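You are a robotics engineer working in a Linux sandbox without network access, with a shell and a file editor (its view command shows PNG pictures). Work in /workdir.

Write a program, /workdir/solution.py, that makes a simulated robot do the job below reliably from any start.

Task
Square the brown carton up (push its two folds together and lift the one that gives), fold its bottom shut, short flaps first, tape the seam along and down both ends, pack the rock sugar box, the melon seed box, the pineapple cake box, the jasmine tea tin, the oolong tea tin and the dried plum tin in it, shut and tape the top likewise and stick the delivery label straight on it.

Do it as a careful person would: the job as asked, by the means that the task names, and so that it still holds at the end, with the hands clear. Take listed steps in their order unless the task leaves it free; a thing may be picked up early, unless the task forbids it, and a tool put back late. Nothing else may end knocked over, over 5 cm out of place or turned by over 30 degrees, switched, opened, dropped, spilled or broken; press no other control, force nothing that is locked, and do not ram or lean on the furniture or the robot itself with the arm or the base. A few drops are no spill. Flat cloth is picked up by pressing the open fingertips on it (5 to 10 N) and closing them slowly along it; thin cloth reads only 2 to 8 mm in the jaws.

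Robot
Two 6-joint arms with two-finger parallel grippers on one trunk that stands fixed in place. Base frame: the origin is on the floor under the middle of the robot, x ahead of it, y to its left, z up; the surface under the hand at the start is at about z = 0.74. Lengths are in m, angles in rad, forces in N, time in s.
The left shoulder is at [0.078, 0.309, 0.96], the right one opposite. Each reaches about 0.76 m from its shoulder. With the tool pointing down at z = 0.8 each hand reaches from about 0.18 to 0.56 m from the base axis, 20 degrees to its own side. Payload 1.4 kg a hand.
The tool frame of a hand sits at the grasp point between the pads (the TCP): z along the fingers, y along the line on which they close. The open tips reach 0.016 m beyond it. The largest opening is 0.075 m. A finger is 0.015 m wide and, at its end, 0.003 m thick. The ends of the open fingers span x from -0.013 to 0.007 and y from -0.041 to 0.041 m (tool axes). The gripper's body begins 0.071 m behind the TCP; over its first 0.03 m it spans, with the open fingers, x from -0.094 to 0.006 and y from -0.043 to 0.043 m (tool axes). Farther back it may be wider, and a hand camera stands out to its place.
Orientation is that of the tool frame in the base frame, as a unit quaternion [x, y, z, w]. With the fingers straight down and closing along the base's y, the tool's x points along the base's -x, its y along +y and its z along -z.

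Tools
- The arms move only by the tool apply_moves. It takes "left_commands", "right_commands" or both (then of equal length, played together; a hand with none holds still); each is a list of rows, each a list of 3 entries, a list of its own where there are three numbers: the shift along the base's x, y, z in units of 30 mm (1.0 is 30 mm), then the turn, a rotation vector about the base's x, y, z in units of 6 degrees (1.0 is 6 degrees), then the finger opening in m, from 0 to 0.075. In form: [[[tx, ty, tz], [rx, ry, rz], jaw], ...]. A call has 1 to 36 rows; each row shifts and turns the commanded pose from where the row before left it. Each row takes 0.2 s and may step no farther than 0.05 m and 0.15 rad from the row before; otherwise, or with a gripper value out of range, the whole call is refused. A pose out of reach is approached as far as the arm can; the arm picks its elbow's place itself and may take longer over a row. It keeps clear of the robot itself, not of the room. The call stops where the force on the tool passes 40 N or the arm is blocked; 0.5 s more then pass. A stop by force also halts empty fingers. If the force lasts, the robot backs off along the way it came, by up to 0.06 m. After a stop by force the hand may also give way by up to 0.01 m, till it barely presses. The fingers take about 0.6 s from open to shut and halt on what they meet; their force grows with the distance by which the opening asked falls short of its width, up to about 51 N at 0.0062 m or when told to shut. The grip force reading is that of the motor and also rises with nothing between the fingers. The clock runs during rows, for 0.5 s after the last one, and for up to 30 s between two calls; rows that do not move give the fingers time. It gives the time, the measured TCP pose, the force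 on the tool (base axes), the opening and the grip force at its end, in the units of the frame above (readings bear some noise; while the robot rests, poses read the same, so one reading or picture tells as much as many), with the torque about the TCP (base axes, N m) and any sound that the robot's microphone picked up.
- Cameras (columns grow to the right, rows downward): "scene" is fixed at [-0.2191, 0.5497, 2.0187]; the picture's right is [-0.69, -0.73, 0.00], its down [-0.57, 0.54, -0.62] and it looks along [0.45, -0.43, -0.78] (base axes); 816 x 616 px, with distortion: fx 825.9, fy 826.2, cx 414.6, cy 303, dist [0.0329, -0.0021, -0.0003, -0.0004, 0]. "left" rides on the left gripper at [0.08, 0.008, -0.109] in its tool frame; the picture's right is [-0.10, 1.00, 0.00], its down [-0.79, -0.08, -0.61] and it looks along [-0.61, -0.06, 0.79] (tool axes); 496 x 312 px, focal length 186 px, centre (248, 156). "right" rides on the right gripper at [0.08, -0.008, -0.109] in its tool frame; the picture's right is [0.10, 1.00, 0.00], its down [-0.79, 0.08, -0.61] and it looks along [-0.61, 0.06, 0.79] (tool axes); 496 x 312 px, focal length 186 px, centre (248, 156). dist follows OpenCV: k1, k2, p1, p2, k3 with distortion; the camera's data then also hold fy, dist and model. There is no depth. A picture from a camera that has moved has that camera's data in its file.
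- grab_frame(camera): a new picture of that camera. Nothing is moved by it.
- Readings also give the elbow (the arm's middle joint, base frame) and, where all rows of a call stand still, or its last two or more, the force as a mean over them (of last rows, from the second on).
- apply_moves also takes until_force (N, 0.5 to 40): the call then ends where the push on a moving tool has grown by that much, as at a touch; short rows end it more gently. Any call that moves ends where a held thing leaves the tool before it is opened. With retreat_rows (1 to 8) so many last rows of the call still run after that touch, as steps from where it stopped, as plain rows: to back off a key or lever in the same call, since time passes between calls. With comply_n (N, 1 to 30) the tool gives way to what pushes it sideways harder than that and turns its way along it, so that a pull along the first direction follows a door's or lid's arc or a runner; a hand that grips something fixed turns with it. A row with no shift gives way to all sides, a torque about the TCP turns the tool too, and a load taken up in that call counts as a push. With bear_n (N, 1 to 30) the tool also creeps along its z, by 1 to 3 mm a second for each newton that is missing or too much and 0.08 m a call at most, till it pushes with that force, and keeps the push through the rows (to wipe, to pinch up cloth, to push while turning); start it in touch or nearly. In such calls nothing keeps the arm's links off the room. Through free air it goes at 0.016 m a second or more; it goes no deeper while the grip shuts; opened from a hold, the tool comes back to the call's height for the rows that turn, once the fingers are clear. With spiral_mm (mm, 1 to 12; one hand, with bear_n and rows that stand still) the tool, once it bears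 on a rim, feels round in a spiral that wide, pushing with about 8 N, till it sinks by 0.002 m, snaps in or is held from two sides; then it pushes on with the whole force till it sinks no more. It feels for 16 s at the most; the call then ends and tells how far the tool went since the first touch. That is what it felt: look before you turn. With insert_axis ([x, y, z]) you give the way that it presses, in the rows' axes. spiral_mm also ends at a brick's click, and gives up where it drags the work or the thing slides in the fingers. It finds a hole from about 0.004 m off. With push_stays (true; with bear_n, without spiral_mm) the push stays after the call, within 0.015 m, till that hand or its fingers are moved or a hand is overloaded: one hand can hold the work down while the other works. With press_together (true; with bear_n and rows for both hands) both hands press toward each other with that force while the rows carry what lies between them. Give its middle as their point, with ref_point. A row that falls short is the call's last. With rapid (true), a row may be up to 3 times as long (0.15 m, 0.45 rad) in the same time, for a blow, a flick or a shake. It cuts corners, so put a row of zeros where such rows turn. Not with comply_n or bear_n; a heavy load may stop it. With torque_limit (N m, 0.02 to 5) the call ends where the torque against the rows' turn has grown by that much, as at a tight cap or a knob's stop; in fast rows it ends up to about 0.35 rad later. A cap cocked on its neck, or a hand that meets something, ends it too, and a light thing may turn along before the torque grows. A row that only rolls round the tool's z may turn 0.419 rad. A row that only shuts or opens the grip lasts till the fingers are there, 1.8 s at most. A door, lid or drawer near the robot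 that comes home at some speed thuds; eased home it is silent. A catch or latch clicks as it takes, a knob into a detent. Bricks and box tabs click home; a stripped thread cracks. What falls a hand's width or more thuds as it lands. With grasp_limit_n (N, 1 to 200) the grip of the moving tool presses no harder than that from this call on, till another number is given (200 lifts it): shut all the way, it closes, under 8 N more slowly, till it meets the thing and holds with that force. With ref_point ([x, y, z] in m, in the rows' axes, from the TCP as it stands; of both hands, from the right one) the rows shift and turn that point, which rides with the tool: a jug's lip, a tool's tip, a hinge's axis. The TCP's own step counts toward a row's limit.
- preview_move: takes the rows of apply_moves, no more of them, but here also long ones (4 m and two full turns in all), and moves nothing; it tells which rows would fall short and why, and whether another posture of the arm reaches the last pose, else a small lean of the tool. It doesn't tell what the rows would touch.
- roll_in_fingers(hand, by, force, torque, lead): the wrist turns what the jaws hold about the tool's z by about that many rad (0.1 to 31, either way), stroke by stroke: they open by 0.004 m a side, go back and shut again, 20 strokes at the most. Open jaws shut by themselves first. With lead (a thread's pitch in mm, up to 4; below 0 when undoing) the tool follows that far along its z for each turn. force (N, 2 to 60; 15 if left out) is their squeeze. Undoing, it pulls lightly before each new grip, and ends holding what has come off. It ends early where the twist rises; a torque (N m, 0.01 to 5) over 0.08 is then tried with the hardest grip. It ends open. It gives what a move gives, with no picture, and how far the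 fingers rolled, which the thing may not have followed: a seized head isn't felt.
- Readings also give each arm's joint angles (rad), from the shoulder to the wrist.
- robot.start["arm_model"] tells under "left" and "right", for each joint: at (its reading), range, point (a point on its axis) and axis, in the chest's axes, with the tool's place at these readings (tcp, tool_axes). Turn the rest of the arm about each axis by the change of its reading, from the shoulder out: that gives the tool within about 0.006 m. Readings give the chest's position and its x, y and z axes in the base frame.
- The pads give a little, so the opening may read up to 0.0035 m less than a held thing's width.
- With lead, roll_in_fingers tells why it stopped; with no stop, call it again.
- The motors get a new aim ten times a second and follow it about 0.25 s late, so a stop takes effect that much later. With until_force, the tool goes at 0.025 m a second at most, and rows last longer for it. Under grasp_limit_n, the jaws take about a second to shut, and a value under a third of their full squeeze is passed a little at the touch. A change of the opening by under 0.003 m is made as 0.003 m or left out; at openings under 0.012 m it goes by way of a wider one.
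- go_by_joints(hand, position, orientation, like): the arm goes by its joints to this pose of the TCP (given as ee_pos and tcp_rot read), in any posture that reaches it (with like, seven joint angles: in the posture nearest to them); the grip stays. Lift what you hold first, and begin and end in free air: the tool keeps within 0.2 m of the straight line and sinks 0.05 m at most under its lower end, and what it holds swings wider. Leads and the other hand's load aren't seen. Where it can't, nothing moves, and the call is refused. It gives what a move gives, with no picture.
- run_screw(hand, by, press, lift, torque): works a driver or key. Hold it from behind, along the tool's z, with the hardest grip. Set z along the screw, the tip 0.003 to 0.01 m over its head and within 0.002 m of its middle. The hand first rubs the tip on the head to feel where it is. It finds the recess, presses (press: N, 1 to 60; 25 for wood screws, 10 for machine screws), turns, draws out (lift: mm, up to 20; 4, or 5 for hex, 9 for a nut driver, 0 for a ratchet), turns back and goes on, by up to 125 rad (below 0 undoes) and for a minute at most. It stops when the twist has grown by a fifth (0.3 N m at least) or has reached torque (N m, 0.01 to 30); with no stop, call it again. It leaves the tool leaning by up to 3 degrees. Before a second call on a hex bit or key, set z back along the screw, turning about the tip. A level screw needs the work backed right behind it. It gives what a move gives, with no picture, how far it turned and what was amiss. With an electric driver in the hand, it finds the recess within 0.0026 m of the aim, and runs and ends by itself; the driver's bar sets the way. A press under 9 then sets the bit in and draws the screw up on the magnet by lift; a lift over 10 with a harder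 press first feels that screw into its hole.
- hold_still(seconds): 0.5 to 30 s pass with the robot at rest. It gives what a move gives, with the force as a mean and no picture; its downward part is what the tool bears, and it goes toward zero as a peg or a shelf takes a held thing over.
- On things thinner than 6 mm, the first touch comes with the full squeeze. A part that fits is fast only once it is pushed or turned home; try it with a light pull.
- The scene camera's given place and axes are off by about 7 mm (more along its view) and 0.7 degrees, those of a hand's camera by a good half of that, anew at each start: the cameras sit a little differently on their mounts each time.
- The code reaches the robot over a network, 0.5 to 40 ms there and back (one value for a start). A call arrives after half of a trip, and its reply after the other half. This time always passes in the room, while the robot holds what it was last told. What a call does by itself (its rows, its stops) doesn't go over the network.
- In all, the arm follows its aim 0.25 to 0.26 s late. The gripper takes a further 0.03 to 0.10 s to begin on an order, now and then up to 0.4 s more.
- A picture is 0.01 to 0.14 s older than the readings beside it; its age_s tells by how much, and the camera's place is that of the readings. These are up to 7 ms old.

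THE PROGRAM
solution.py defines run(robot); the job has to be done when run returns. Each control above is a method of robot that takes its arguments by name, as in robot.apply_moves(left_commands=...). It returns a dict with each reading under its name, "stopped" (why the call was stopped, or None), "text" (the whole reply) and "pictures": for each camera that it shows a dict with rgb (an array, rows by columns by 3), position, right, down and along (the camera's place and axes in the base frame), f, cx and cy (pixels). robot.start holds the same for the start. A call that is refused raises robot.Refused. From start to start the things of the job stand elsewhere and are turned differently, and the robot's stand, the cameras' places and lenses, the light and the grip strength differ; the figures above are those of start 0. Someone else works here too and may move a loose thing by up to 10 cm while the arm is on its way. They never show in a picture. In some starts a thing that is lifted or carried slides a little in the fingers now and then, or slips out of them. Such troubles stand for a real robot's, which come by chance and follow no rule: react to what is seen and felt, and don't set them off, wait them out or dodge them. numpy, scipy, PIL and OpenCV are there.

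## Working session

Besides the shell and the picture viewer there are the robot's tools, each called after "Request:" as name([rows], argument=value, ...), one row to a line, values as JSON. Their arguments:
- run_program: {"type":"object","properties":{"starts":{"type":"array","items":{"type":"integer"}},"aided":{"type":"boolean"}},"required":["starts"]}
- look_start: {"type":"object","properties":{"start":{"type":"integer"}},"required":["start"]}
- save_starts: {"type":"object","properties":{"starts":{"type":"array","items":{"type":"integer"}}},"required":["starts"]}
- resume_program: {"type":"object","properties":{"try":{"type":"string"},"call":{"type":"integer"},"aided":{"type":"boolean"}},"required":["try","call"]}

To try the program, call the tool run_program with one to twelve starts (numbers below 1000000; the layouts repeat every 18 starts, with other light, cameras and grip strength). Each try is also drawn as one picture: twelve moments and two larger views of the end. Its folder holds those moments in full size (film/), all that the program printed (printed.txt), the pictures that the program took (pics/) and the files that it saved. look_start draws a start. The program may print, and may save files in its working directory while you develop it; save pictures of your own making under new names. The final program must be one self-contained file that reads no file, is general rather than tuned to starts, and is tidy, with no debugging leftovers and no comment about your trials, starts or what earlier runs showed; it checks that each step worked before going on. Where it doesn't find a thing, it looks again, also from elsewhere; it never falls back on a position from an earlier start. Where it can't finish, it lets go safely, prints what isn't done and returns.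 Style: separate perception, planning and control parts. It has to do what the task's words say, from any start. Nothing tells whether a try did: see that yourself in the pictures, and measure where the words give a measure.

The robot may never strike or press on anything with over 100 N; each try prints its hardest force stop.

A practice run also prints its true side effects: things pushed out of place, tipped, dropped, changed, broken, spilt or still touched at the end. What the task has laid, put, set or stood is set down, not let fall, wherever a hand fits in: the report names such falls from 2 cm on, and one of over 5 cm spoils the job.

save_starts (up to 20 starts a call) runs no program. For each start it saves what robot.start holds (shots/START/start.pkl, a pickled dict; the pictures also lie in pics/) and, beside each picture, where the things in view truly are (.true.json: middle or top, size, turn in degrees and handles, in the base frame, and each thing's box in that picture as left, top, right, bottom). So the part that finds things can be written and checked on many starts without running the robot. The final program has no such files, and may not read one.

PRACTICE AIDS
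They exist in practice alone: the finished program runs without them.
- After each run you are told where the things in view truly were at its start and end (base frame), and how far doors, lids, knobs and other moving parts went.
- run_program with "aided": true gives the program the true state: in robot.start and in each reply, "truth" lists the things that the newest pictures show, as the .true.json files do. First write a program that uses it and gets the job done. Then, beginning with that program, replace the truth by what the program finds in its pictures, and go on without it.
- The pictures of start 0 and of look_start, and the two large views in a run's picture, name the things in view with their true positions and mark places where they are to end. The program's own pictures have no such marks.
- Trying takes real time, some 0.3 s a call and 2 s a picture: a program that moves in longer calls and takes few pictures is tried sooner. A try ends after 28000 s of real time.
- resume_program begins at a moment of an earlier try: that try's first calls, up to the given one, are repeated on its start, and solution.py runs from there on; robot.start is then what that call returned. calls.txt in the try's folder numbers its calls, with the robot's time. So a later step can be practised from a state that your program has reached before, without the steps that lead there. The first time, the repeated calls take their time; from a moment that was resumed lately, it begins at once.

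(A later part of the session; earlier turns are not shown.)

```bash
cd /workdir; cat src/k_job.py; cat src/f0_plan.py
```

```text
# ======================================================================================
# The job: the label, and the whole
# ======================================================================================

class Job(Packing):
    def label_planner(self):
        """A planner that keeps the carton off the label, but lets the fingers come near it."""
        planner, feeder = self.planner(), self.things['feeder']
        planner.blocks = blocks_of([*self.others('carton', 'feeder'), replace(feeder, loaded=False)]) + self.fixtures
        return planner

    def place_for_label(self):
        """Put the carton where the label can be laid on it; returns the hand and its roll that take the label there."""
        feeder = self.things['feeder']
        for hand, roll in ((RIGHT, -90), (RIGHT, 90), (LEFT, -90), (LEFT, 90)):
            def work(carton):
                return [(taking_label(feeder, hand, roll), carton), (laying_label(carton, feeder, hand, roll), carton)]

            if self.planner('feeder', 'carton').choose(taking_label(feeder, hand, roll), feeder, 0.15)[0]:
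                with contextlib.suppress(NoRoom):
                    self.make_room(work, vec(0.39, -0.1 - 0.12 * SIDE[hand], TABLE), -90 + 28 * SIDE[hand], 28, 0.3,
                                   self.label_planner)
                    return hand, roll
        raise Trouble('no way to bring the label to the carton')

    def lay_label(self):
        self.find('feeder', RIGHT)
        self.park()
        hand, roll = self.place_for_label()
        feeder = self.find('feeder', hand)
        self.park()
        self.manoeuvre(taking_label(feeder, hand, roll), 'take the label', 'feeder')
        self.things['feeder'] = replace(feeder, loaded=False)
        legs, _ = self.planner().choose(laying_label(self.carton, feeder, hand, roll), self.carton, -0.5)
        if legs is None:
            raise Trouble('no way to lay the label')
        self.perform(legs[:1])
        if (colour_share(self.eyes.look(SCENE), feeder.label().top_spots(), 'white', self.others()) or 0) > 0.7:
            raise Trouble('the label is still on the feeder')
        self.perform(legs[1:])

    def see_label(self):
        views = []
        for view in self.views_of(self.carton.tape_spots()[0][0]):
            views.append(view)
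            label = find_label(self.carton, views)
            if label is not None:
                return label
        raise Trouble('the label is not to be seen on the carton')

    def stick_label(self):
        feeder = self.things['feeder']
        if feeder.loaded or self.is_there(feeder.label()):
            self.things['feeder'] = replace(feeder, loaded=True)
            self.lay_label()
        self.manoeuvre(smoothing(self.see_label()), 'rub the label down')
        carton = self.inspect()
        label = self.see_label()
        over = np.abs((label.solids()[0].block().corners() - carton.place) @ carton.axes()).max(axis=0)
        if abs(wrap(label.yaw - carton.yaw, 180)) > 8 or over[0] > HALF_LENGTH + 0.005 or over[1] > HALF_WIDTH + 0.005:
            print('The label does not lie quite straight on the top.')

    def let_go(self):
        """Lay down what is held, draw both hands back and park them, as far as that can be done."""
        for step in (self.free_hands, self.free_hands, *(functools.partial(self.park, hand) for hand in SIDE)):
            with contextlib.suppress(Trouble):
                step()


def run(robot):
    job = Job(robot)
    steps = [('find the things', job.survey),
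             ('square the carton up', job.square_up),
             ('stand it bottom up', job.stand_up),
             ('fold the short bottom flaps', job.fold_short_flaps),
             ('shut and tape the bottom', job.tape),
             ('turn the carton over', job.turn_over),
             ('pack the goods', job.pack),
             ('fold the short top flaps', job.fold_short_flaps),
             ('shut and tape the top', job.tape),
             ('put the tape gun back', job.put_gun_home),
             ('stick the label on', job.stick_label)]
    for done, (_, step) in enumerate(steps):
        try:
            job.attempt(step)
        except Trouble as trouble:
            print(f'Stopped: {trouble}. Not done: ' + ', '.join(what for what, _ in steps[done:]) + '.')
            break
    job.let_go()
# ======================================================================================
# Planning: manoeuvres and where to do them
# ======================================================================================

class NoRoom(Trouble):
    """There is no way to do some work."""


@dataclass
class Leg:
    """A part of a manoeuvre: waypoints by hand, for one hand or for both in step."""
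    chains: dict
    speed: float = 0.08     # 0 for any free way to the waypoint
    rows: int = 1           # at least so many to each waypoint
    exact: bool = False     # what friction leaves of the error is taken out at its end
    level: bool = False     # the same for hands that slide a thing over the table
    feels: bool = False     # it ends bearing down; the error in height that this shows is allowed for in later legs
    hold: float = 0.0       # seconds to stay at its end
    width: tuple = None     # the opening has to end between these
    slack: float = 0.04     # the hands have to end this near to their waypoints
    sound: str = None       # what has to be heard during it
    after: object = None    # how the thing that is worked on stands at its end
    swept: tuple = ()       # blocks that have to be clear of the other things
    comfort: float = 1.0    # it is rated no higher than this


def reach(hand, waypoint):
    return Leg({hand: [waypoint]}, 0)


def move(hand, *waypoints, **details):
    return Leg({hand: list(waypoints)}, **details)


def both(*pairs, **details):
    return Leg({hand: [pair[hand] for pair in pairs] for hand in SIDE}, **details)


def pinch_card(hand, waypoint):
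    return move(hand, replace(waypoint, jaw=0), rows=4, width=(0.0005, 0.007))


def release(hand, waypoint, **details):
    return move(hand, waypoint, rows=3, **details)


class Planner:
    """Rates manoeuvres with a thing, given the arms, their postures and loads, and the other things."""

    def __init__(self, arms, postures, loads, blocks, table):
        self.arms, self.loads, self.blocks, self.table = arms, loads, blocks, table
        self.resting = {hand: arms[hand].balls(postures[hand], OPEN, loads[hand]) + vec(0, 0, 0, 0.02) for hand in SIDE}
        self.rim = np.vstack([block.rim() for block in blocks + ROBOT_BODY])
        self.rim = self.rim[(self.rim[:, 2] > TABLE - 0.01) & (self.rim[:, 0] < 0.85)]

    def room_for(self, *blocks):
        return min(block.distance(self.rim).min() for block in blocks)

    def footing(self, carton):
        """How safely the carton stands there: on the table and clear of the other things."""
        hull = carton.hull()
        middle, corners = (self.table.room_at(carton.place + share * (hull.corners() - hull.middle)).min()
                           for share in ((0.5, 0.5) if carton.lying else (0.65, 1.0)))
        return min(self.room_for(hull), middle, corners + 0.0115) / 0.025

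    def rate(self, legs, thing, floor=0.0):
        """How comfortable a manoeuvre is, in joint room and clearance; the rating stops once it is under floor."""
        worst = min([leg.comfort for leg in legs] + [self.room_for(*leg.swept) / 0.02 for leg in legs if leg.swept])
        for leg in legs:
            for hand, chain in leg.chains.items():
                for waypoint in chain:
                    if worst < floor:
                        return worst
                    worst = min(worst, self.arms[hand].aims(waypoint, self.loads[hand])[1] / 0.3)
        balls, commanded, work = dict(self.resting), dict(self.resting), blocks_of([thing])
        for leg in legs:
            later = work if leg.after is None else blocks_of([leg.after])
            spaces = {hand: Space(self.arms[hand], self.blocks + work * (leg.speed == 0), None, self.loads[hand],
                                  work if later is work else ()) for hand in leg.chains}
            for waypoints in zip(*leg.chains.values()):
                for (hand, space), w in zip(spaces.items(), waypoints):
                    if worst < floor:
                        return worst
                    q = space.arm.joints(w.p, w.R)[0]
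                    space.others, balls[hand] = balls[OTHER[hand]], space.arm.balls(q, w.jaw, space.load)
                    worst = min(worst, space.clearance(q, w.jaw, leg.speed == 0) / 0.02)
                    commanded[hand] = balls[hand]
                    if norm(w.force) > 4:
                        commanded[hand] = space.arm.balls(space.arm.aims(w, space.load)[0], w.jaw)
                        worst = min(worst, allowed(commanded[hand], commanded[OTHER[hand]]) / 0.012)
            work = later
        return worst

    def choose(self, options, thing, floor=0.0, enough=0.6):
        """The first way that is comfortable enough or else the best, and its rating; None if none is above floor."""
        best = None
        for legs in options:
            rating = self.rate(legs, thing, floor)
            if rating > floor:
                best, floor = legs, rating
                if rating >= enough:
                    break
        return best, floor

    def can_slide(self, carton):
        """Whether the hands can get at the carton to slide it."""
        return self.choose(shifting(carton, carton), carton, 0.15, 0.15)[0] is not None

    def station(self, carton, place, yaw, leeway, work, enough, is_in_reach):
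        """Where the carton should stand for some work: where it is, or else as near to a place and yaw as is comfortable.

        work(carton) gives each manoeuvre that is to be done there as its options and the carton at its start.
        """
        stations = [replace(carton, place=vec(x, y, TABLE), yaw=yaw + spin) for x in np.arange(0.24, 0.58, 0.015)
                    for y in np.arange(-0.36, 0.13, 0.015) for spin in np.arange(-leeway, leeway + 1, leeway / 4)]
        stations.sort(key=lambda c: norm(c.place - place) + 0.003 * abs(c.yaw - yaw))
        best, floor = None, 0.0
        for station in [carton] + stations:
            rating = self.footing(station)
            for options, start in work(station) if rating > floor + 0.05 else ():
                legs, found = self.choose(options, start, floor + 0.05, min(rating, enough))
                rating = min(rating, found if legs else -1)
                if legs is None:
                    break
            if rating > floor + 0.05 and (station is carton or is_in_reach(station)):
                best, floor = station, rating + 0.1 * (station is carton)
                if floor >= enough:
                    break
        if best is None:
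            raise NoRoom('there is no room to work on the carton')
        return best

    def route(self, carton, goal):
        """The places to slide the carton to, one after the other, so as to bring it to a goal."""
        def rating(a, b, floor):
            return self.choose(shifting(a, moved_to(a, b)), a, floor, 0.25)[1]

        best, floor = [goal], rating(carton, goal, 0.0)
        stops = [replace(carton, place=(carton.place + goal.place) / 2 + vec(x, y, 0), yaw=carton.yaw + t * (goal.yaw - carton.yaw))
                 for x in np.arange(-0.09, 0.04, 0.03) for y in np.arange(-0.09, 0.07, 0.03) for t in (0.5, 0.2, 0.8)]
        for stop in sorted(stops, key=lambda c: norm(c.place - carton.place) + norm(c.place - goal.place)):
            if floor < 0.2 and self.footing(stop) > floor + 0.05:
                found = rating(carton, stop, floor)
                found = min(found, rating(stop, goal, floor)) if found > floor else floor
                if found > floor:
                    best, floor = [stop, goal], found
        return best
```

```bash
cd /workdir; cat src/h_work.py src/h_work2.py src/i_setup.py
```

```text
# ======================================================================================
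# The job: looking and getting about
# ======================================================================================

MIDDLE = vec(0.39, -0.14, TABLE)        # where both hands work well on the carton
NAMES = ['carton', 'gun', 'feeder'] + [good.name for good in GOODS]
BEFORE_LOOKING = [standing_block(vec(0.5, -0.1), (0.9, 1.6, 0.09)), standing_block(vec(0.9, -0.3), (0.5, 1.2, 0.33)),
                  standing_block(vec(0.6, -0.9), (0.9, 0.5, 0.17))]


class Workplace:
    """The robot with what it knows of the things around it."""

    def __init__(self, robot):
        self.arms = Arms(robot)
        self.eyes = Eyes(self.arms)
        self.things, self.packed = {}, []
        self.shapes = []        # those that the carton has gone through since it was last seen
        self.table, self.fixtures, self.gun_home = None, BEFORE_LOOKING, None
        scene = View.of(robot.start['pictures'][SCENE])
        self.scene_camera = scene.position
        self.parked = {hand: parking_posture(self.arms.arm[hand], scene, self.fixtures) for hand in SIDE}

    @property
    def carton(self):
        return self.things['carton']

    def others(self, *names):
        return [thing for name, thing in self.things.items() if name not in names]

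    def space(self, hand, *without, extra=(), alone=False):
        """What a hand has to keep clear of, leaving out the named things."""
        return Space(self.arms.arm[hand], blocks_of([*self.others(*without), *extra]) + self.fixtures,
                     None if alone else self.arms.balls(OTHER[hand]), self.arms.load[hand])

    def travel_to(self, hand, q, jaw, *without):
        def go(speed):
            self.arms.by_joints(hand, plan_travel(self.space(hand, *without), self.arms.joints(hand), q, jaw), jaw, speed)

        try:
            go(0.22)
        except FellShort:
            go(0.1)

    def travel(self, hand, waypoint, *without):
        self.travel_to(hand, self.arms.arm[hand].joints(waypoint.p, waypoint.R)[0], waypoint.jaw, *without)

    def park(self, *hands):
        for hand in hands or SIDE:
            if norm(self.arms.joints(hand) - self.parked[hand]) > 0.15:
                self.travel_to(hand, self.parked[hand], self.arms.command[hand][2])

    def planner(self, name='carton', *without):
        """A planner for work on the named thing that begins with the arms parked."""
        return Planner(self.arms.arm, self.parked, self.arms.load,
                       blocks_of(self.others(name, *without)) + self.fixtures, self.table)

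    def perform(self, legs, name='carton'):
        """Go through the legs of a manoeuvre, checking after each that the hands did as planned."""
        arms, felt = self.arms, dict.fromkeys(SIDE, 0.0)
        for leg in legs:
            if leg.after and name == 'carton':
                self.shapes += [self.carton, *passing(self.carton, leg.after)]
            chains = {hand: [w.shifted(felt[hand] * Z) for w in chain] for hand, chain in leg.chains.items()}
            ends = {hand: chain[-1] for hand, chain in chains.items()}
            if leg.speed:
                arms.follow(leg.speed, leg.rows, **chains)
            if leg.exact or leg.level:
                arms.settle(ends, leg.level)
            for hand, waypoint in ends.items():
                if not leg.speed:
                    self.travel(hand, waypoint)
                if norm(arms.pose(hand)[0] - waypoint.p) > leg.slack:
                    raise Trouble(f'the {hand} hand is not where it should be')
                if leg.width and not leg.width[0] < arms.width(hand) < leg.width[1]:
                    raise Slipped(f'the {hand} hand does not hold what it should')
                if leg.feels:
                    p, R = arms.pose(hand)
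                    felt[hand] += (p + R @ waypoint.R.T @ (waypoint.point - waypoint.p) - waypoint.point)[2]
            if leg.sound and not arms.heard(leg.sound):
                raise Trouble('the tape does not come off the roll')
            if leg.hold:
                arms.wait(leg.hold)
            if leg.after:
                self.things[name] = leg.after

    def manoeuvre(self, options, what, name='carton', floor=0.0):
        legs, _ = self.planner(name).choose(options, self.things[name], floor)
        if legs is None:
            raise NoRoom(f'no way to {what}')
        self.perform(legs, name)

    def inspect(self, *guesses, looks=1):
        """See how the carton stands: as believed or as one of the guesses. Both hands must be free."""
        carton, others, views = self.things['carton'], self.others('carton'), []
        target = carton.hull().middle
        for hand in (RIGHT, LEFT):
            self.park(OTHER[hand])
            q = watching(self.space(hand), target, self.scene_camera, self.arms.joints(hand))
            self.travel_to(hand, self.parked[hand] if q is None else q, OPEN)
            views += [self.eyes.look(hand), self.eyes.look(SCENE)]
            found = find_carton([carton, *guesses], views, others) if len(views) >= 2 * looks else None
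            if found is not None:
                self.things['carton'], self.shapes = found, []
                self.park(hand)
                return found
        raise Trouble('the carton is not to be seen as it should be')

    def shoot_from(self, hand, q):
        self.travel_to(hand, q, OPEN)
        return self.eyes.shoot(hand)

    def find(self, name, hand, from_here=False):
        """Find a thing anew with a free hand's camera and the scene camera, and failing that from elsewhere."""
        thing, others, views = self.things[name], self.others(name), []
        target = thing.place + 0.03 * Z
        first = None if from_here else watching(self.space(hand), target, self.scene_camera, self.arms.joints(hand))
        for turn_of_looking in range(4):
            if turn_of_looking:
                self.park(hand)
                hand = OTHER[hand] if self.arms.load[OTHER[hand]] is None else hand
                views.append(self.eyes.look(SCENE))
                first = next(reversed(varied_viewpoints(self.space(hand), [target] * turn_of_looking)), None)
            if first is not None:
                self.travel_to(hand, first, OPEN)
            views += [self.eyes.look(hand)] + [self.eyes.look(SCENE) for _ in range(not turn_of_looking)]
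            found = find_again(thing, views, others) or turn_of_looking and find_fallen(thing, views, others)
            if found:
                self.things[name] = found
                return found
        raise Trouble(f'the {name} is not to be seen')

    def views_of(self, spots, facing=Z):
        """Views of spots on a face, one after the other: the scene camera's, then those of the free hands."""
        self.park()
        yield self.eyes.look(SCENE)
        options = facing_viewpoints({hand: self.space(hand) for hand in SIDE}, spots, facing, self.others())
        for hand, q in options[:1] + options[len(options) // 3:][:1]:
            self.travel_to(hand, q, OPEN)
            view = self.eyes.look(hand)
            self.park(hand)
            yield view

    def is_there(self, good):
        """Whether the top of a good, or the label, shows its colour where it is believed to be."""
        spots = good.top_spots()
        shares = (colour_share(view, spots, good.colour, self.others()) for view in self.views_of(spots))
        return any(share is not None and share > 0.25 for share in shares)

    def refresh(self):
        """Notice, in a picture of the whole table, which things have been moved."""
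        view = self.eyes.look(SCENE)
        for name, thing in list(self.things.items()):
            outline = Outline(view, thing.solids() + hiding(self.others(name)), 3)
            if name != 'carton' and len(outline.pixels) > 10 and outline.share() < SURE:
                self.things[name] = find_again(thing, [view], self.others(name)) or thing
                if self.things[name] is thing:
                    with contextlib.suppress(Trouble):
                        self.find(name, LEFT if thing.place[1] > 0 else RIGHT)
                    self.park()

    def draw_back(self, hand):
        """Stop pushing, and draw the hand with what it holds back from whatever it is at."""
        arms = self.arms
        arms.relax(hand)
        for _ in range(2):
            space, here = self.space(hand), arms.here(hand)
            if space.clearance(arms.joints(hand), arms.width(hand)) < 0.02:
                ways = [[here.shifted(t * way) for t in (0.3, 0.6, 1)] for up in (0.07, 0.12, 0.2, 0.03)
                        for way in (up * Z, up * Z - 0.04 * here.R[:, 2], -up * here.R[:, 2])]
                with contextlib.suppress(Trouble):
                    return arms.go(hand, *max(ways, key=lambda way: sum(min(0.3, merit(space, [w], True)) for w in way)),
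                                   speed=0.06)

    def back_off(self, hand):
        """Let go, and draw the hand back."""
        arms = self.arms
        arms.load[hand] = None
        if arms.command[hand][2] == 0 and arms.width(hand) > 0.001:
            arms.go(hand, arms.here(hand, jaw=min(OPEN, arms.width(hand) + 0.02)), speed=0.03, rows=6)
        self.draw_back(hand)
        arms.limit_grip(hand)

    def attempt(self, step, *arguments, tries=4):
        """Do a step; after trouble, draw back, look again and go on from what is seen."""
        for left in reversed(range(tries)):
            try:
                if left < tries - 1:
                    self.recover()
                return step(*arguments)
            except Trouble as trouble:
                if not left:
                    raise
                print(f'Trying again: {trouble}.')

    def free_hands(self):
        for hand in SIDE:
            self.back_off(hand)

    def recover(self):
        self.arms.relax(*SIDE)
        self.free_hands()
        self.park()
        if self.things:
            self.refresh()
            self.inspect(*self.shapes, looks=2 if self.shapes else 1)

    def survey(self):
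        """Find all the things, and learn how the arms and cameras truly stand."""
        self.park()
        shots = [self.eyes.shoot(SCENE)]
        known = find_on_table([shots[0].view], {})
        if 'carton' not in known:
            raise Trouble('the carton is not to be seen')
        carton = known['carton'].place
        goods = np.mean([known[g.name].place for g in GOODS if g.name in known] + [carton + vec(0.05, 0.33, 0)], axis=0)
        gun = known['gun'].place if 'gun' in known else carton + vec(0.04, -0.33, 0)
        feeder = known['feeder'].place if 'feeder' in known else carton + vec(0.22, 0.1, 0)
        between = (goods + carton) / 2
        targets = {LEFT: [goods, between, goods - 0.1 * X, (goods + feeder) / 2, between, goods + 0.1 * X, between, carton] + [goods] * 2,
                   RIGHT: [gun, (gun + carton) / 2, gun, (feeder + carton) / 2, carton] + [between, goods, between] * 2}
        for hand in SIDE:
            shots += [self.shoot_from(hand, q) for q in varied_viewpoints(self.space(hand), targets[hand])]
            self.park(hand)
        for _ in range(2):
            calibration, known, agreed = calibrate(shots, known)
            views = [calibration.view(shot) for shot in shots]
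            known = find_on_table(views, confirmed(known, views))
        if min(agreed[hand] for hand in SIDE) < 4:
            raise Trouble('the cameras do not agree with each other')
        missing = [name for name in NAMES if name not in known]
        if missing:
            raise Trouble('not to be seen: ' + ', '.join(missing))
        self.eyes.adopt(calibration)
        self.things, self.table = known, TableMap(views, known.values())
        self.fixtures = self.table.blocks()
        touches = [*self.touch_table(LEFT, goods, MIDDLE, between), *self.touch_table(RIGHT, between, MIDDLE, gun)]
        calibration, self.things, _ = calibrate(shots, known, touches)
        self.eyes.adopt(calibration)
        self.gun_home = self.things['gun']

    def touch_table(self, hand, *targets):
        """Bear on the table near each target; yields the hand with its joint readings there."""
        for touch in table_touches(self.space(hand), self.table, targets):
            above = touch.shifted(0.05 * Z, force=NONE)
            self.travel(hand, above)
            with contextlib.suppress(Trouble):
                self.perform([move(hand, above.shifted(-0.04 * Z), touch.shifted(-0.004 * Z), rows=4)])
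                yield hand, self.arms.joints(hand)
            self.arms.go(hand, above.shifted(-0.045 * Z), above, rows=2)
        self.park(hand)


# ======================================================================================
# The job: carrying goods
# ======================================================================================

GOOD_GRIP = 12      # newtons


class Carrying(Workplace):
    def loose_goods(self):
        return [self.things[good.name] for good in GOODS if good.name in self.things]

    def free_spots(self, good, near, gap):
        spots = np.array([[x, y, TABLE] for x in np.arange(0.26, 0.65, 0.015) for y in np.arange(-0.15, 0.3, 0.015)])
        room = np.min([block.distance(spots + 0.02 * Z) for block in blocks_of(self.others(good.name)) + self.fixtures], axis=0)
        return sorted(spots[(room > gap) & (self.table.room_at(spots) > 0.038)], key=lambda spot: norm(spot - near))

    def take(self, carry):
        arms, hand, good = self.arms, carry.hand, carry.good
        above, grasp = carry.taking
        width = (width_across(good, grasp) - 0.006, width_across(good, grasp) + 0.004)
        self.perform([move(hand, grasp.shifted(0.02 * Z), exact=True), move(hand, grasp, speed=0.05, exact=True, slack=0.008)])
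        arms.limit_grip(hand, GOOD_GRIP)
        if not width[0] < arms.grip(hand, 0) < width[1]:
            raise Trouble(f'the {good.name} is not between the fingers')
        arms.load[hand] = held(good, grasp)
        self.perform([move(hand, replace(grasp, jaw=0).shifted(0.012 * Z), replace(above, jaw=0), rows=3, width=width)])
        return width

    def carry(self, carry):
        """Take a good and set it down; if its way is blocked, put it back."""
        arms, hand, name = self.arms, carry.hand, carry.good.name
        width = self.take(carry)
        del self.things[name]
        try:
            self.perform([reach(hand, carry.setting[0]),
                          *(move(hand, w, exact=True, width=width, slack=0.012) for w in carry.setting[:-1]),
                          move(hand, carry.setting[-1], speed=0.04, width=width, slack=0.018)])
        except Trouble:
            self.things[name] = carry.good
            if width[0] < arms.width(hand) < width[1]:
                self.draw_back(hand)
                self.travel(hand, replace(carry.taking[0], jaw=0), name)
                arms.go(hand, *(replace(w, jaw=0) for w in carry.taking), speed=0.05)
            raise
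        arms.load[hand] = None
        if carry.packs:
            self.packed.append(carry.result)
        else:
            self.things[name] = carry.result
        arms.grip(hand, carry.leaving[0].jaw)
        arms.go(hand, *carry.leaving[1:], speed=0.06)
        arms.limit_grip(hand)
        if carry.packs and not self.is_there(carry.result):
            self.things[name] = self.packed.pop()
            raise Trouble(f'the {name} is not to be seen in the carton')

    def make_carry(self, plan):
        """Make the carry that plan() gives, if any. A good that is not where it was planned for is planned for anew."""
        for _ in range(4):
            self.park()
            self.refresh()
            carry = plan()
            if carry is None:
                return False
            self.travel(carry.hand, carry.taking[0])
            seen = self.find(carry.good.name, carry.hand, from_here=True)
            seen = replace(seen, yaw=carry.good.yaw + (0 if seen.is_round else wrap(seen.yaw - carry.good.yaw, 180)))
            if norm(seen.place - carry.good.place) < 0.012 and abs(seen.yaw - carry.good.yaw) < 12:
                if norm(self.arms.pose(carry.hand)[0] - carry.taking[0].p) > 0.03:
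                    self.park(OTHER[carry.hand])
                    self.travel(carry.hand, carry.taking[0])
                self.carry(replace(carry, good=seen, taking=[riding(w, carry.good, seen) for w in carry.taking]))
                return True
        raise Trouble('the goods do not stay where they are seen')

    def next_clearing(self):
        for good in sorted(self.loose_goods(), key=lambda good: off_the_work(good.place)):
            if off_the_work(good.place) < 0:
                spaces = {hand: self.space(hand, good.name) for hand in SIDE}
                carry = clearing(spaces, good, self.free_spots(good, vec(0.4, 0.2, TABLE), 0.043))
                if carry:
                    return carry
        return None

    def clear_space(self):
        """Set the goods aside that stand where the carton is to be worked on."""
        for _ in range(2 * len(self.loose_goods())):
            if not self.attempt(self.make_carry, self.next_clearing):
                return


# ======================================================================================
# The job: setting the carton up, shutting and taping it
# ======================================================================================

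TAPING_PLACE = vec(0.44, -0.14, TABLE)
FOLDED = {LEFT: 72, RIGHT: 45, FAR: 33, NEAR: 33}   # a flap that rests at this angle is folded well enough


class Setting(Carrying):
    """The steps that are done to the carton. Each goes on from what is seen, so that it can be tried again."""

    tape_begun = False      # whether the seam that is worked on may have some tape on it
    gun_taken = None        # how the gun lay, while it is in the hand
    gun_fell = False

    def make_room(self, work, place, yaw, leeway, enough, planner=None):
        """Slide the carton to where some work is comfortable, and on from there if it ends too far off."""
        self.clear_space()
        for share in (1, 0.6, 0.3):
            station = (planner or self.planner)().station(self.carton, place, yaw, leeway, work, share * enough,
                                                          self.planner().can_slide)
            if station is self.carton:
                return
            for goal in self.planner().route(self.carton, station):
                self.manoeuvre(shifting(self.carton, moved_to(self.carton, goal)), 'move the carton')
                self.inspect()

    def square_up(self):
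        if self.carton.lying and self.carton.shear < 68:
            self.make_room(lambda c: [(squaring(c), c)], MIDDLE - 0.02 * Y, -96, 20, 0.4)
            self.manoeuvre(squaring(self.carton), 'square the carton up')
            if self.inspect(*self.shapes).shear < 68:
                raise Trouble('the carton is not square yet')

    def roll(self):
        self.make_room(lambda c: [(rolling(c), c)], MIDDLE, -88, 20, 0.35)
        before = self.carton
        self.manoeuvre(rolling(before), 'roll the carton')
        if self.inspect(before).lying == before.lying:
            raise Trouble('the carton has not rolled')

    def stand_up(self):
        if self.carton.lying:
            self.square_up()
            self.roll()

    def turn_over(self):
        while self.carton.lying or not self.carton.taped:
            self.roll()

    def fold_short_flaps(self):
        """Goods under the right flap keep it from being bent in as far as the left one."""
        farthest = {RIGHT: 92 if self.packed else 135, LEFT: 135}
        due = [side for side in farthest if self.carton.flaps[side] < FOLDED[side]]
        for i, side in enumerate(due):
            self.make_room(lambda c: [(folding_short(c, later, farthest[later]), c) for later in due[i:]],
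                           MIDDLE + 0.03 * Y, -88, 25, 0.2 if i else 0.35)
            self.manoeuvre(folding_short(self.carton, side, farthest[side]), f'fold the {side} flap')
            if self.inspect().flaps[side] < FOLDED[side]:
                raise Trouble(f'the {side} flap has sprung back')

    def fold_long_flaps(self):
        due = [side for side in (FAR, NEAR) if self.carton.flaps[side] < FOLDED[side]]
        for i, side in enumerate(due):
            self.make_room(lambda c: [(folding_long(c, later), c) for later in due[i:]], TAPING_PLACE, -55, 32,
                           0.2 if i else 0.35)
            self.manoeuvre(folding_long(self.carton, side), f'fold the {side} flap')
            if self.inspect().flaps[side] < FOLDED[side]:
                raise Trouble(f'the {side} flap has sprung back')

    def slide_gun(self, goal, slack):
        """Slide the gun until it is near enough to a goal."""
        for _ in range(7):
            gun = self.things['gun']
            if norm(gun.place - goal.place) + 0.0014 * abs(wrap(gun.yaw - goal.yaw)) < slack:
                return
            self.park()
            self.perform(gun_toward(self.planner('gun'), gun, goal), 'gun')
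            self.park(RIGHT)
            self.find('gun', RIGHT)
        raise Trouble('the tape gun does not go where it should')

    def put_gun_home(self):
        if self.find('gun', RIGHT).flipped:
            raise Trouble('the tape gun lies upside down')
        self.slide_gun(self.gun_home, 0.03)

    def take_gun(self):
        self.slide_gun(gun_staging(self.planner('gun'), self.find('gun', RIGHT)), 0.012)
        self.manoeuvre(taking_gun(self.things['gun']), 'take the tape gun', 'gun')
        grasp, self.arms.load[RIGHT] = self.arms.here(RIGHT), TAPING_GRIP.load()
        self.gun_taken = self.things.pop('gun')
        self.perform([move(RIGHT, grasp.shifted(0.01 * Z), grasp.shifted(0.06 * Z), rows=4, width=HANDLE_WIDTH)])

    def put_gun_down(self):
        """Lay the gun back as it lay."""
        down = TAPING_GRIP.waypoint(*self.gun_taken.pose())
        self.park(LEFT)
        self.perform([reach(RIGHT, down.shifted(0.06 * Z)), move(RIGHT, down.shifted(0.012 * Z), rows=4, exact=True),
                      move(RIGHT, down.shifted(0.002 * Z), rows=4, width=HANDLE_WIDTH)])
        self.arms.load[RIGHT], self.things['gun'], self.gun_taken = None, self.gun_taken, None
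        self.perform([move(RIGHT, down, rows=4), release(RIGHT, replace(down, jaw=0.05)),
                      move(RIGHT, down.shifted(0.085 * Z, jaw=0.05))])

    def free_hands(self):
        """The gun is laid down first. If it has slipped out of the fingers, it is looked for later."""
        if self.gun_taken and self.arms.width(RIGHT) > HANDLE_WIDTH[0] / 2:
            self.draw_back(RIGHT)
            self.back_off(LEFT)
            self.put_gun_down()
        elif self.gun_taken:
            self.things['gun'], self.gun_taken, self.gun_fell = self.gun_taken, None, True
        super().free_hands()

    def is_taped(self):
        """Whether tape shows all along the seam and down both ends."""
        for spots, facing in self.carton.tape_spots():
            covered = np.zeros(len(spots), bool)
            for view in self.views_of(spots, facing):
                covered |= tape_shown(view, self.carton, spots, facing)
                if covered.all():
                    break
            if covered.mean() < 0.8:
                return False
        return True

    def lay_tape(self):
        """With the gun in hand, run it over the seam. Where tape lies already, none is heard to come off the roll."""
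        sound = None if self.tape_begun else 'rip'
        self.tape_begun, self.arms.sounds = True, []
        self.manoeuvre(taping(self.carton, sound), 'tape the seam', floor=-0.3)

    def taping_planner(self):
        planner = self.planner('carton', 'gun')
        planner.loads = {LEFT: None, RIGHT: TAPING_GRIP.load()}
        return planner

    def tape(self):
        if self.gun_fell:
            self.put_gun_home()
            self.gun_fell = False
        if not (self.carton.is_shut() and self.is_taped()):
            self.fold_long_flaps()
            self.make_room(lambda c: [(taping(c), c)], TAPING_PLACE, -46, 18, 0.45, self.taping_planner)
            self.take_gun()
            self.lay_tape()
            self.put_gun_down()
            if not self.inspect(self.carton.with_flaps(near=55, far=55)).is_shut() or not self.is_taped():
                raise Trouble('the seam is not taped')
        self.tape_begun = False
```

```bash
cd /workdir; for s in 66 68 29 65 64; do echo == $s; grep -E "^[0-9]+ |Trying|at leg|recover|TROUBLE|quite" runs/118_start$s/log.txt | cut -c1-330 | head -16; done
```

```text
== 66
0 survey call 61 cpu 33 cart(-1,-1,0) gun(1,2,1) rock(-2,2,-0) melo(-3,2,-0) pine(-2,1,0) jasm(-2,2,0) oolo(-2,2,0) drie(-2,3,0) feed(-2,2,1)
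   at leg 5 of 13 [ 430 -109  742] y-96 t0 sh2 B 0 -0 0 0 T 0 -0 0 0 [ -6. -16.   2.] [ -10.  -87. -134.] 0.0 0.0
Trying again: stopped in row 8 (left hand): the force on the tool passed its limit at 40 N (the readings are from after the stop).
   recover at call 86 [ 430 -109  742] y-96 t0 sh2 B 0 -0 0 0 T 0 -0 0 0
1 square_up call 128 cpu 9 [ 427 -115  742] y-95 t0 sh92 B 0 0 0 0 T 0 -0 0 0
2 stand_up call 143 cpu 1 [ 322 -109  862] y-90 t88 sh89 B 0 0 0 0 T -0 -0 0 1
3 fold_short_flaps call 183 cpu 2 [ 322 -108  862] y-90 t88 sh92 B 91 83 2 0 T 0 0 -2 1
   at leg 6 of 17 [ 359 -315  867] y-62 t90 sh91 B 91 94 0 0 T 0 0 -0 1 [ 1.  1. -1.] 0.0027
Trying again: stopped in row 5 (left hand): the arm was blocked.
   recover at call 204 [ 359 -315  867] y-62 t90 sh91 B 91 94 0 0 T 0 0 -0 1
   at leg 8 of 17 [ 358 -314  867] y-62 t89 sh88 B 91 97 0 17 T 0 0 0 1 [ 3. -1.  0.] 0.0027
Trying again: stopped in row 4 (left hand): the arm was blocked.
   recover at call 233 [ 358 -314  867] y-62 t89 sh88 B 91 97 0 17 T 0 0 0 1
   at leg 6 of 17 [ 357 -319  866] y-57 t90 sh88 B 91 94 0 2 T 0 0 1 1 [-0.  3. -2.] 0.0027
Trying again: stopped in row 5 (left hand): the arm was blocked.
   recover at call 259 [ 357 -319  866] y-57 t90 sh88 B 91 94 0 2 T 0 0 1 1
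== 68
0 survey call 67 cpu 33 cart(-1,-2,0) gun(-1,2,0) feed(-1,2,0) melo(-1,1,-0) pine(-3,1,0) jasm(-1,0,0) oolo(-1,1,0) drie(-1,1,0) rock(-1,0,-0)
   at leg 9 of 13 [ 375 -178  742] y-94 t0 sh2 B 0 -0 0 0 T 0 0 0 0 [-5. -8.  0.] [-26. -20. -28.] 0.0 0.065
Trying again: the right hand is not where it should be.
   recover at call 137 [ 375 -178  742] y-94 t0 sh2 B 0 -0 0 0 T 0 0 0 0
Trying again: no way to square the carton up.
   recover at call 189 [ 376 -181  742] y-94 t0 sh2 B 0 -0 0 0 T 0 -0 0 0
Trying again: no way to square the carton up.
   recover at call 232 [ 376 -182  742] y-94 t0 sh2 B 0 -0 0 0 T 0 -0 0 0
Trying again: no way to square the carton up.
   recover at call 275 [ 376 -183  742] y-94 t0 sh2 B 0 -0 0 0 T 0 -0 0 0
TROUBLE in 1 no way to square the carton up | manoeuvre:2685 < square_up:2970 call 319
== 29
0 survey call 67 cpu 32 cart(-1,2,1) gun(-2,4,0) feed(-1,2,-0) rock(-0,4,0) melo(-0,3,-1) pine(0,3,-1) oolo(0,3,0) drie(0,3,0) jasm(-1,4,0)
1 square_up call 125 cpu 8 [ 367 -116  742] y-92 t0 sh92 B 0 -0 0 0 T 0 -0 0 0
2 stand_up call 184 cpu 27 [ 301 -211  866] y-87 t90 sh88 B 0 -0 0 0 T 0 -0 0 2
3 fold_short_flaps call 237 cpu 3 [ 321 -108  866] y-88 t90 sh91 B 92 86 -1 0 T 0 -0 -0 2
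4 tape call 357 cpu 8 [ 369 -208  866] y-45 t90 sh90 B 92 90 90 90 T 0 -0 1 1
5 turn_over call 400 cpu 3 [ 448 -143  792] y-89 t90 sh90 B 90 90 90 90 T 0 -0 1 1
6 pack call 625 cpu 31 [ 431 -124  792] y-13 t90 sh90 B 90 90 90 90 T -0 -0 1 0
7 fold_short_flaps call 681 cpu 3 [ 484 -109  792] y-89 t90 sh90 B 90 90 90 90 T 90 51 1 -0
   at leg 11 of 17 [ 500 -125  792] y-55 t90 sh90 B 90 90 90 90 T 90 90 90 90 [-4.  2. -4.] 0.0
Trying again: a pose is out of reach.
   recover at call 784 [ 500 -125  792] y-55 t90 sh90 B 90 90 90 90 T 90 90 90 90
   at leg 11 of 17 [ 500 -125  792] y-55 t90 sh90 B 90 90 90 90 T 90 90 90 90 [-1.  5. -3.] 0.0
Trying again: a pose is out of reach.
   recover at call 853 [ 500 -125  792] y-55 t90 sh90 B 90 90 90 90 T 90 90 90 90
   at leg 11 of 17 [ 500 -125  792] y-55 t90 sh90 B 90 90 90 90 T 90 90 90 90 [-2.  3. -3.] 0.0
Trying again: a pose is out of reach.
== 65
0 survey call 67 cpu 31 cart(-3,2,0) gun(-3,5,0) feed(-3,3,-0) rock(-1,4,-0) melo(56,-75,3) pine(-2,3,-1) jasm(-2,4,0) oolo(-2,4,0) drie(-2,3,0)
1 square_up call 107 cpu 15 [ 367 -154  742] y-96 t0 sh92 B 0 0 1 0 T 0 -0 0 0
2 stand_up call 153 cpu 55 [ 308 -241  866] y-93 t90 sh84 B 0 0 1 0 T 0 -0 0 0
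3 fold_short_flaps call 205 cpu 3 [ 319 -109  866] y-87 t90 sh91 B 91 86 -0 0 T 0 -0 -0 0
4 tape call 327 cpu 9 [ 367 -221  866] y-46 t90 sh90 B 91 90 90 90 T 0 -0 1 0
5 turn_over call 370 cpu 3 [ 441 -138  792] y-87 t90 sh90 B 90 90 90 90 T 0 -0 0 1
6 pack call 585 cpu 29 [ 425 -124  792] y-13 t90 sh90 B 90 90 90 90 T 0 -0 0 0
7 fold_short_flaps call 640 cpu 3 [ 486 -109  792] y-88 t90 sh90 B 90 90 90 90 T 89 50 1 -0
   at leg 11 of 17 [ 499 -124  792] y-54 t90 sh90 B 90 90 90 90 T 90 90 90 90 [-6.  5. -7.] 0.0
Trying again: a pose is out of reach.
   recover at call 736 [ 499 -124  792] y-54 t90 sh90 B 90 90 90 90 T 90 90 90 90
8 tape call 824 cpu 325 [ 499 -124  792] y-54 t90 sh90 B 90 90 90 90 T 90 90 90 90
9 put_gun_home call 827 cpu 0 [ 499 -124  792] y-54 t90 sh90 B 90 90 90 90 T 90 90 90 90
Trying again: no way to take the label.
   recover at call 861 [552  81 792] y-119 t90 sh90 B 90 90 90 90 T 90 90 90 90
Trying again: no way to take the label.
== 64
   at leg 0 of 1 [299 -45 742] y-90 t0 sh2 B 0 -0 0 0 T 0 -0 0 0 [-7.  1.  4.] 0.0
0 survey call 64 cpu 34 cart(-0,-2,0) gun(-1,-0,0) feed(-1,1,0) melo(-1,1,1) jasm(-0,1,0) oolo(-0,0,0) drie(-1,0,0) rock(-2,-0,-0) pine(-1,-1,0)
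1 square_up call 118 cpu 12 [353 -98 742] y-80 t0 sh92 B 0 0 0 0 T 0 -0 0 0
Trying again: no way to move the carton.
   recover at call 129 [ 349 -146  742] y-84 t0 sh76 B 0 0 0 0 T 0 -0 0 0
2 stand_up call 163 cpu 8 [ 303 -189  866] y-91 t90 sh89 B 0 0 0 0 T 0 -0 1 0
3 fold_short_flaps call 204 cpu 2 [ 309 -189  866] y-91 t90 sh91 B 95 83 0 0 T 0 -0 -1 0
Trying again: the seam is not taped.
   recover at call 342 [ 365 -187  866] y-47 t90 sh90 B 94 90 90 90 T 0 -0 1 0
Trying again: the seam is not taped.
   recover at call 412 [ 365 -188  866] y-47 t90 sh90 B 94 90 90 90 T 0 -0 1 0
4 tape call 432 cpu 16 [ 365 -188  866] y-47 t90 sh90 B 94 90 90 90 T 0 -0 1 0
5 turn_over call 475 cpu 3 [ 444 -145  792] y-90 t90 sh90 B 92 90 90 90 T 0 -0 1 1
6 pack call 725 cpu 25 [ 429 -122  792] y-12 t90 sh90 B 92 90 90 90 T -2 -0 -0 1
7 fold_short_flaps call 777 cpu 3 [475 -97 792] y-86 t90 sh90 B 92 90 90 90 T 93 53 0 -0
Trying again: no way to move the carton.
```

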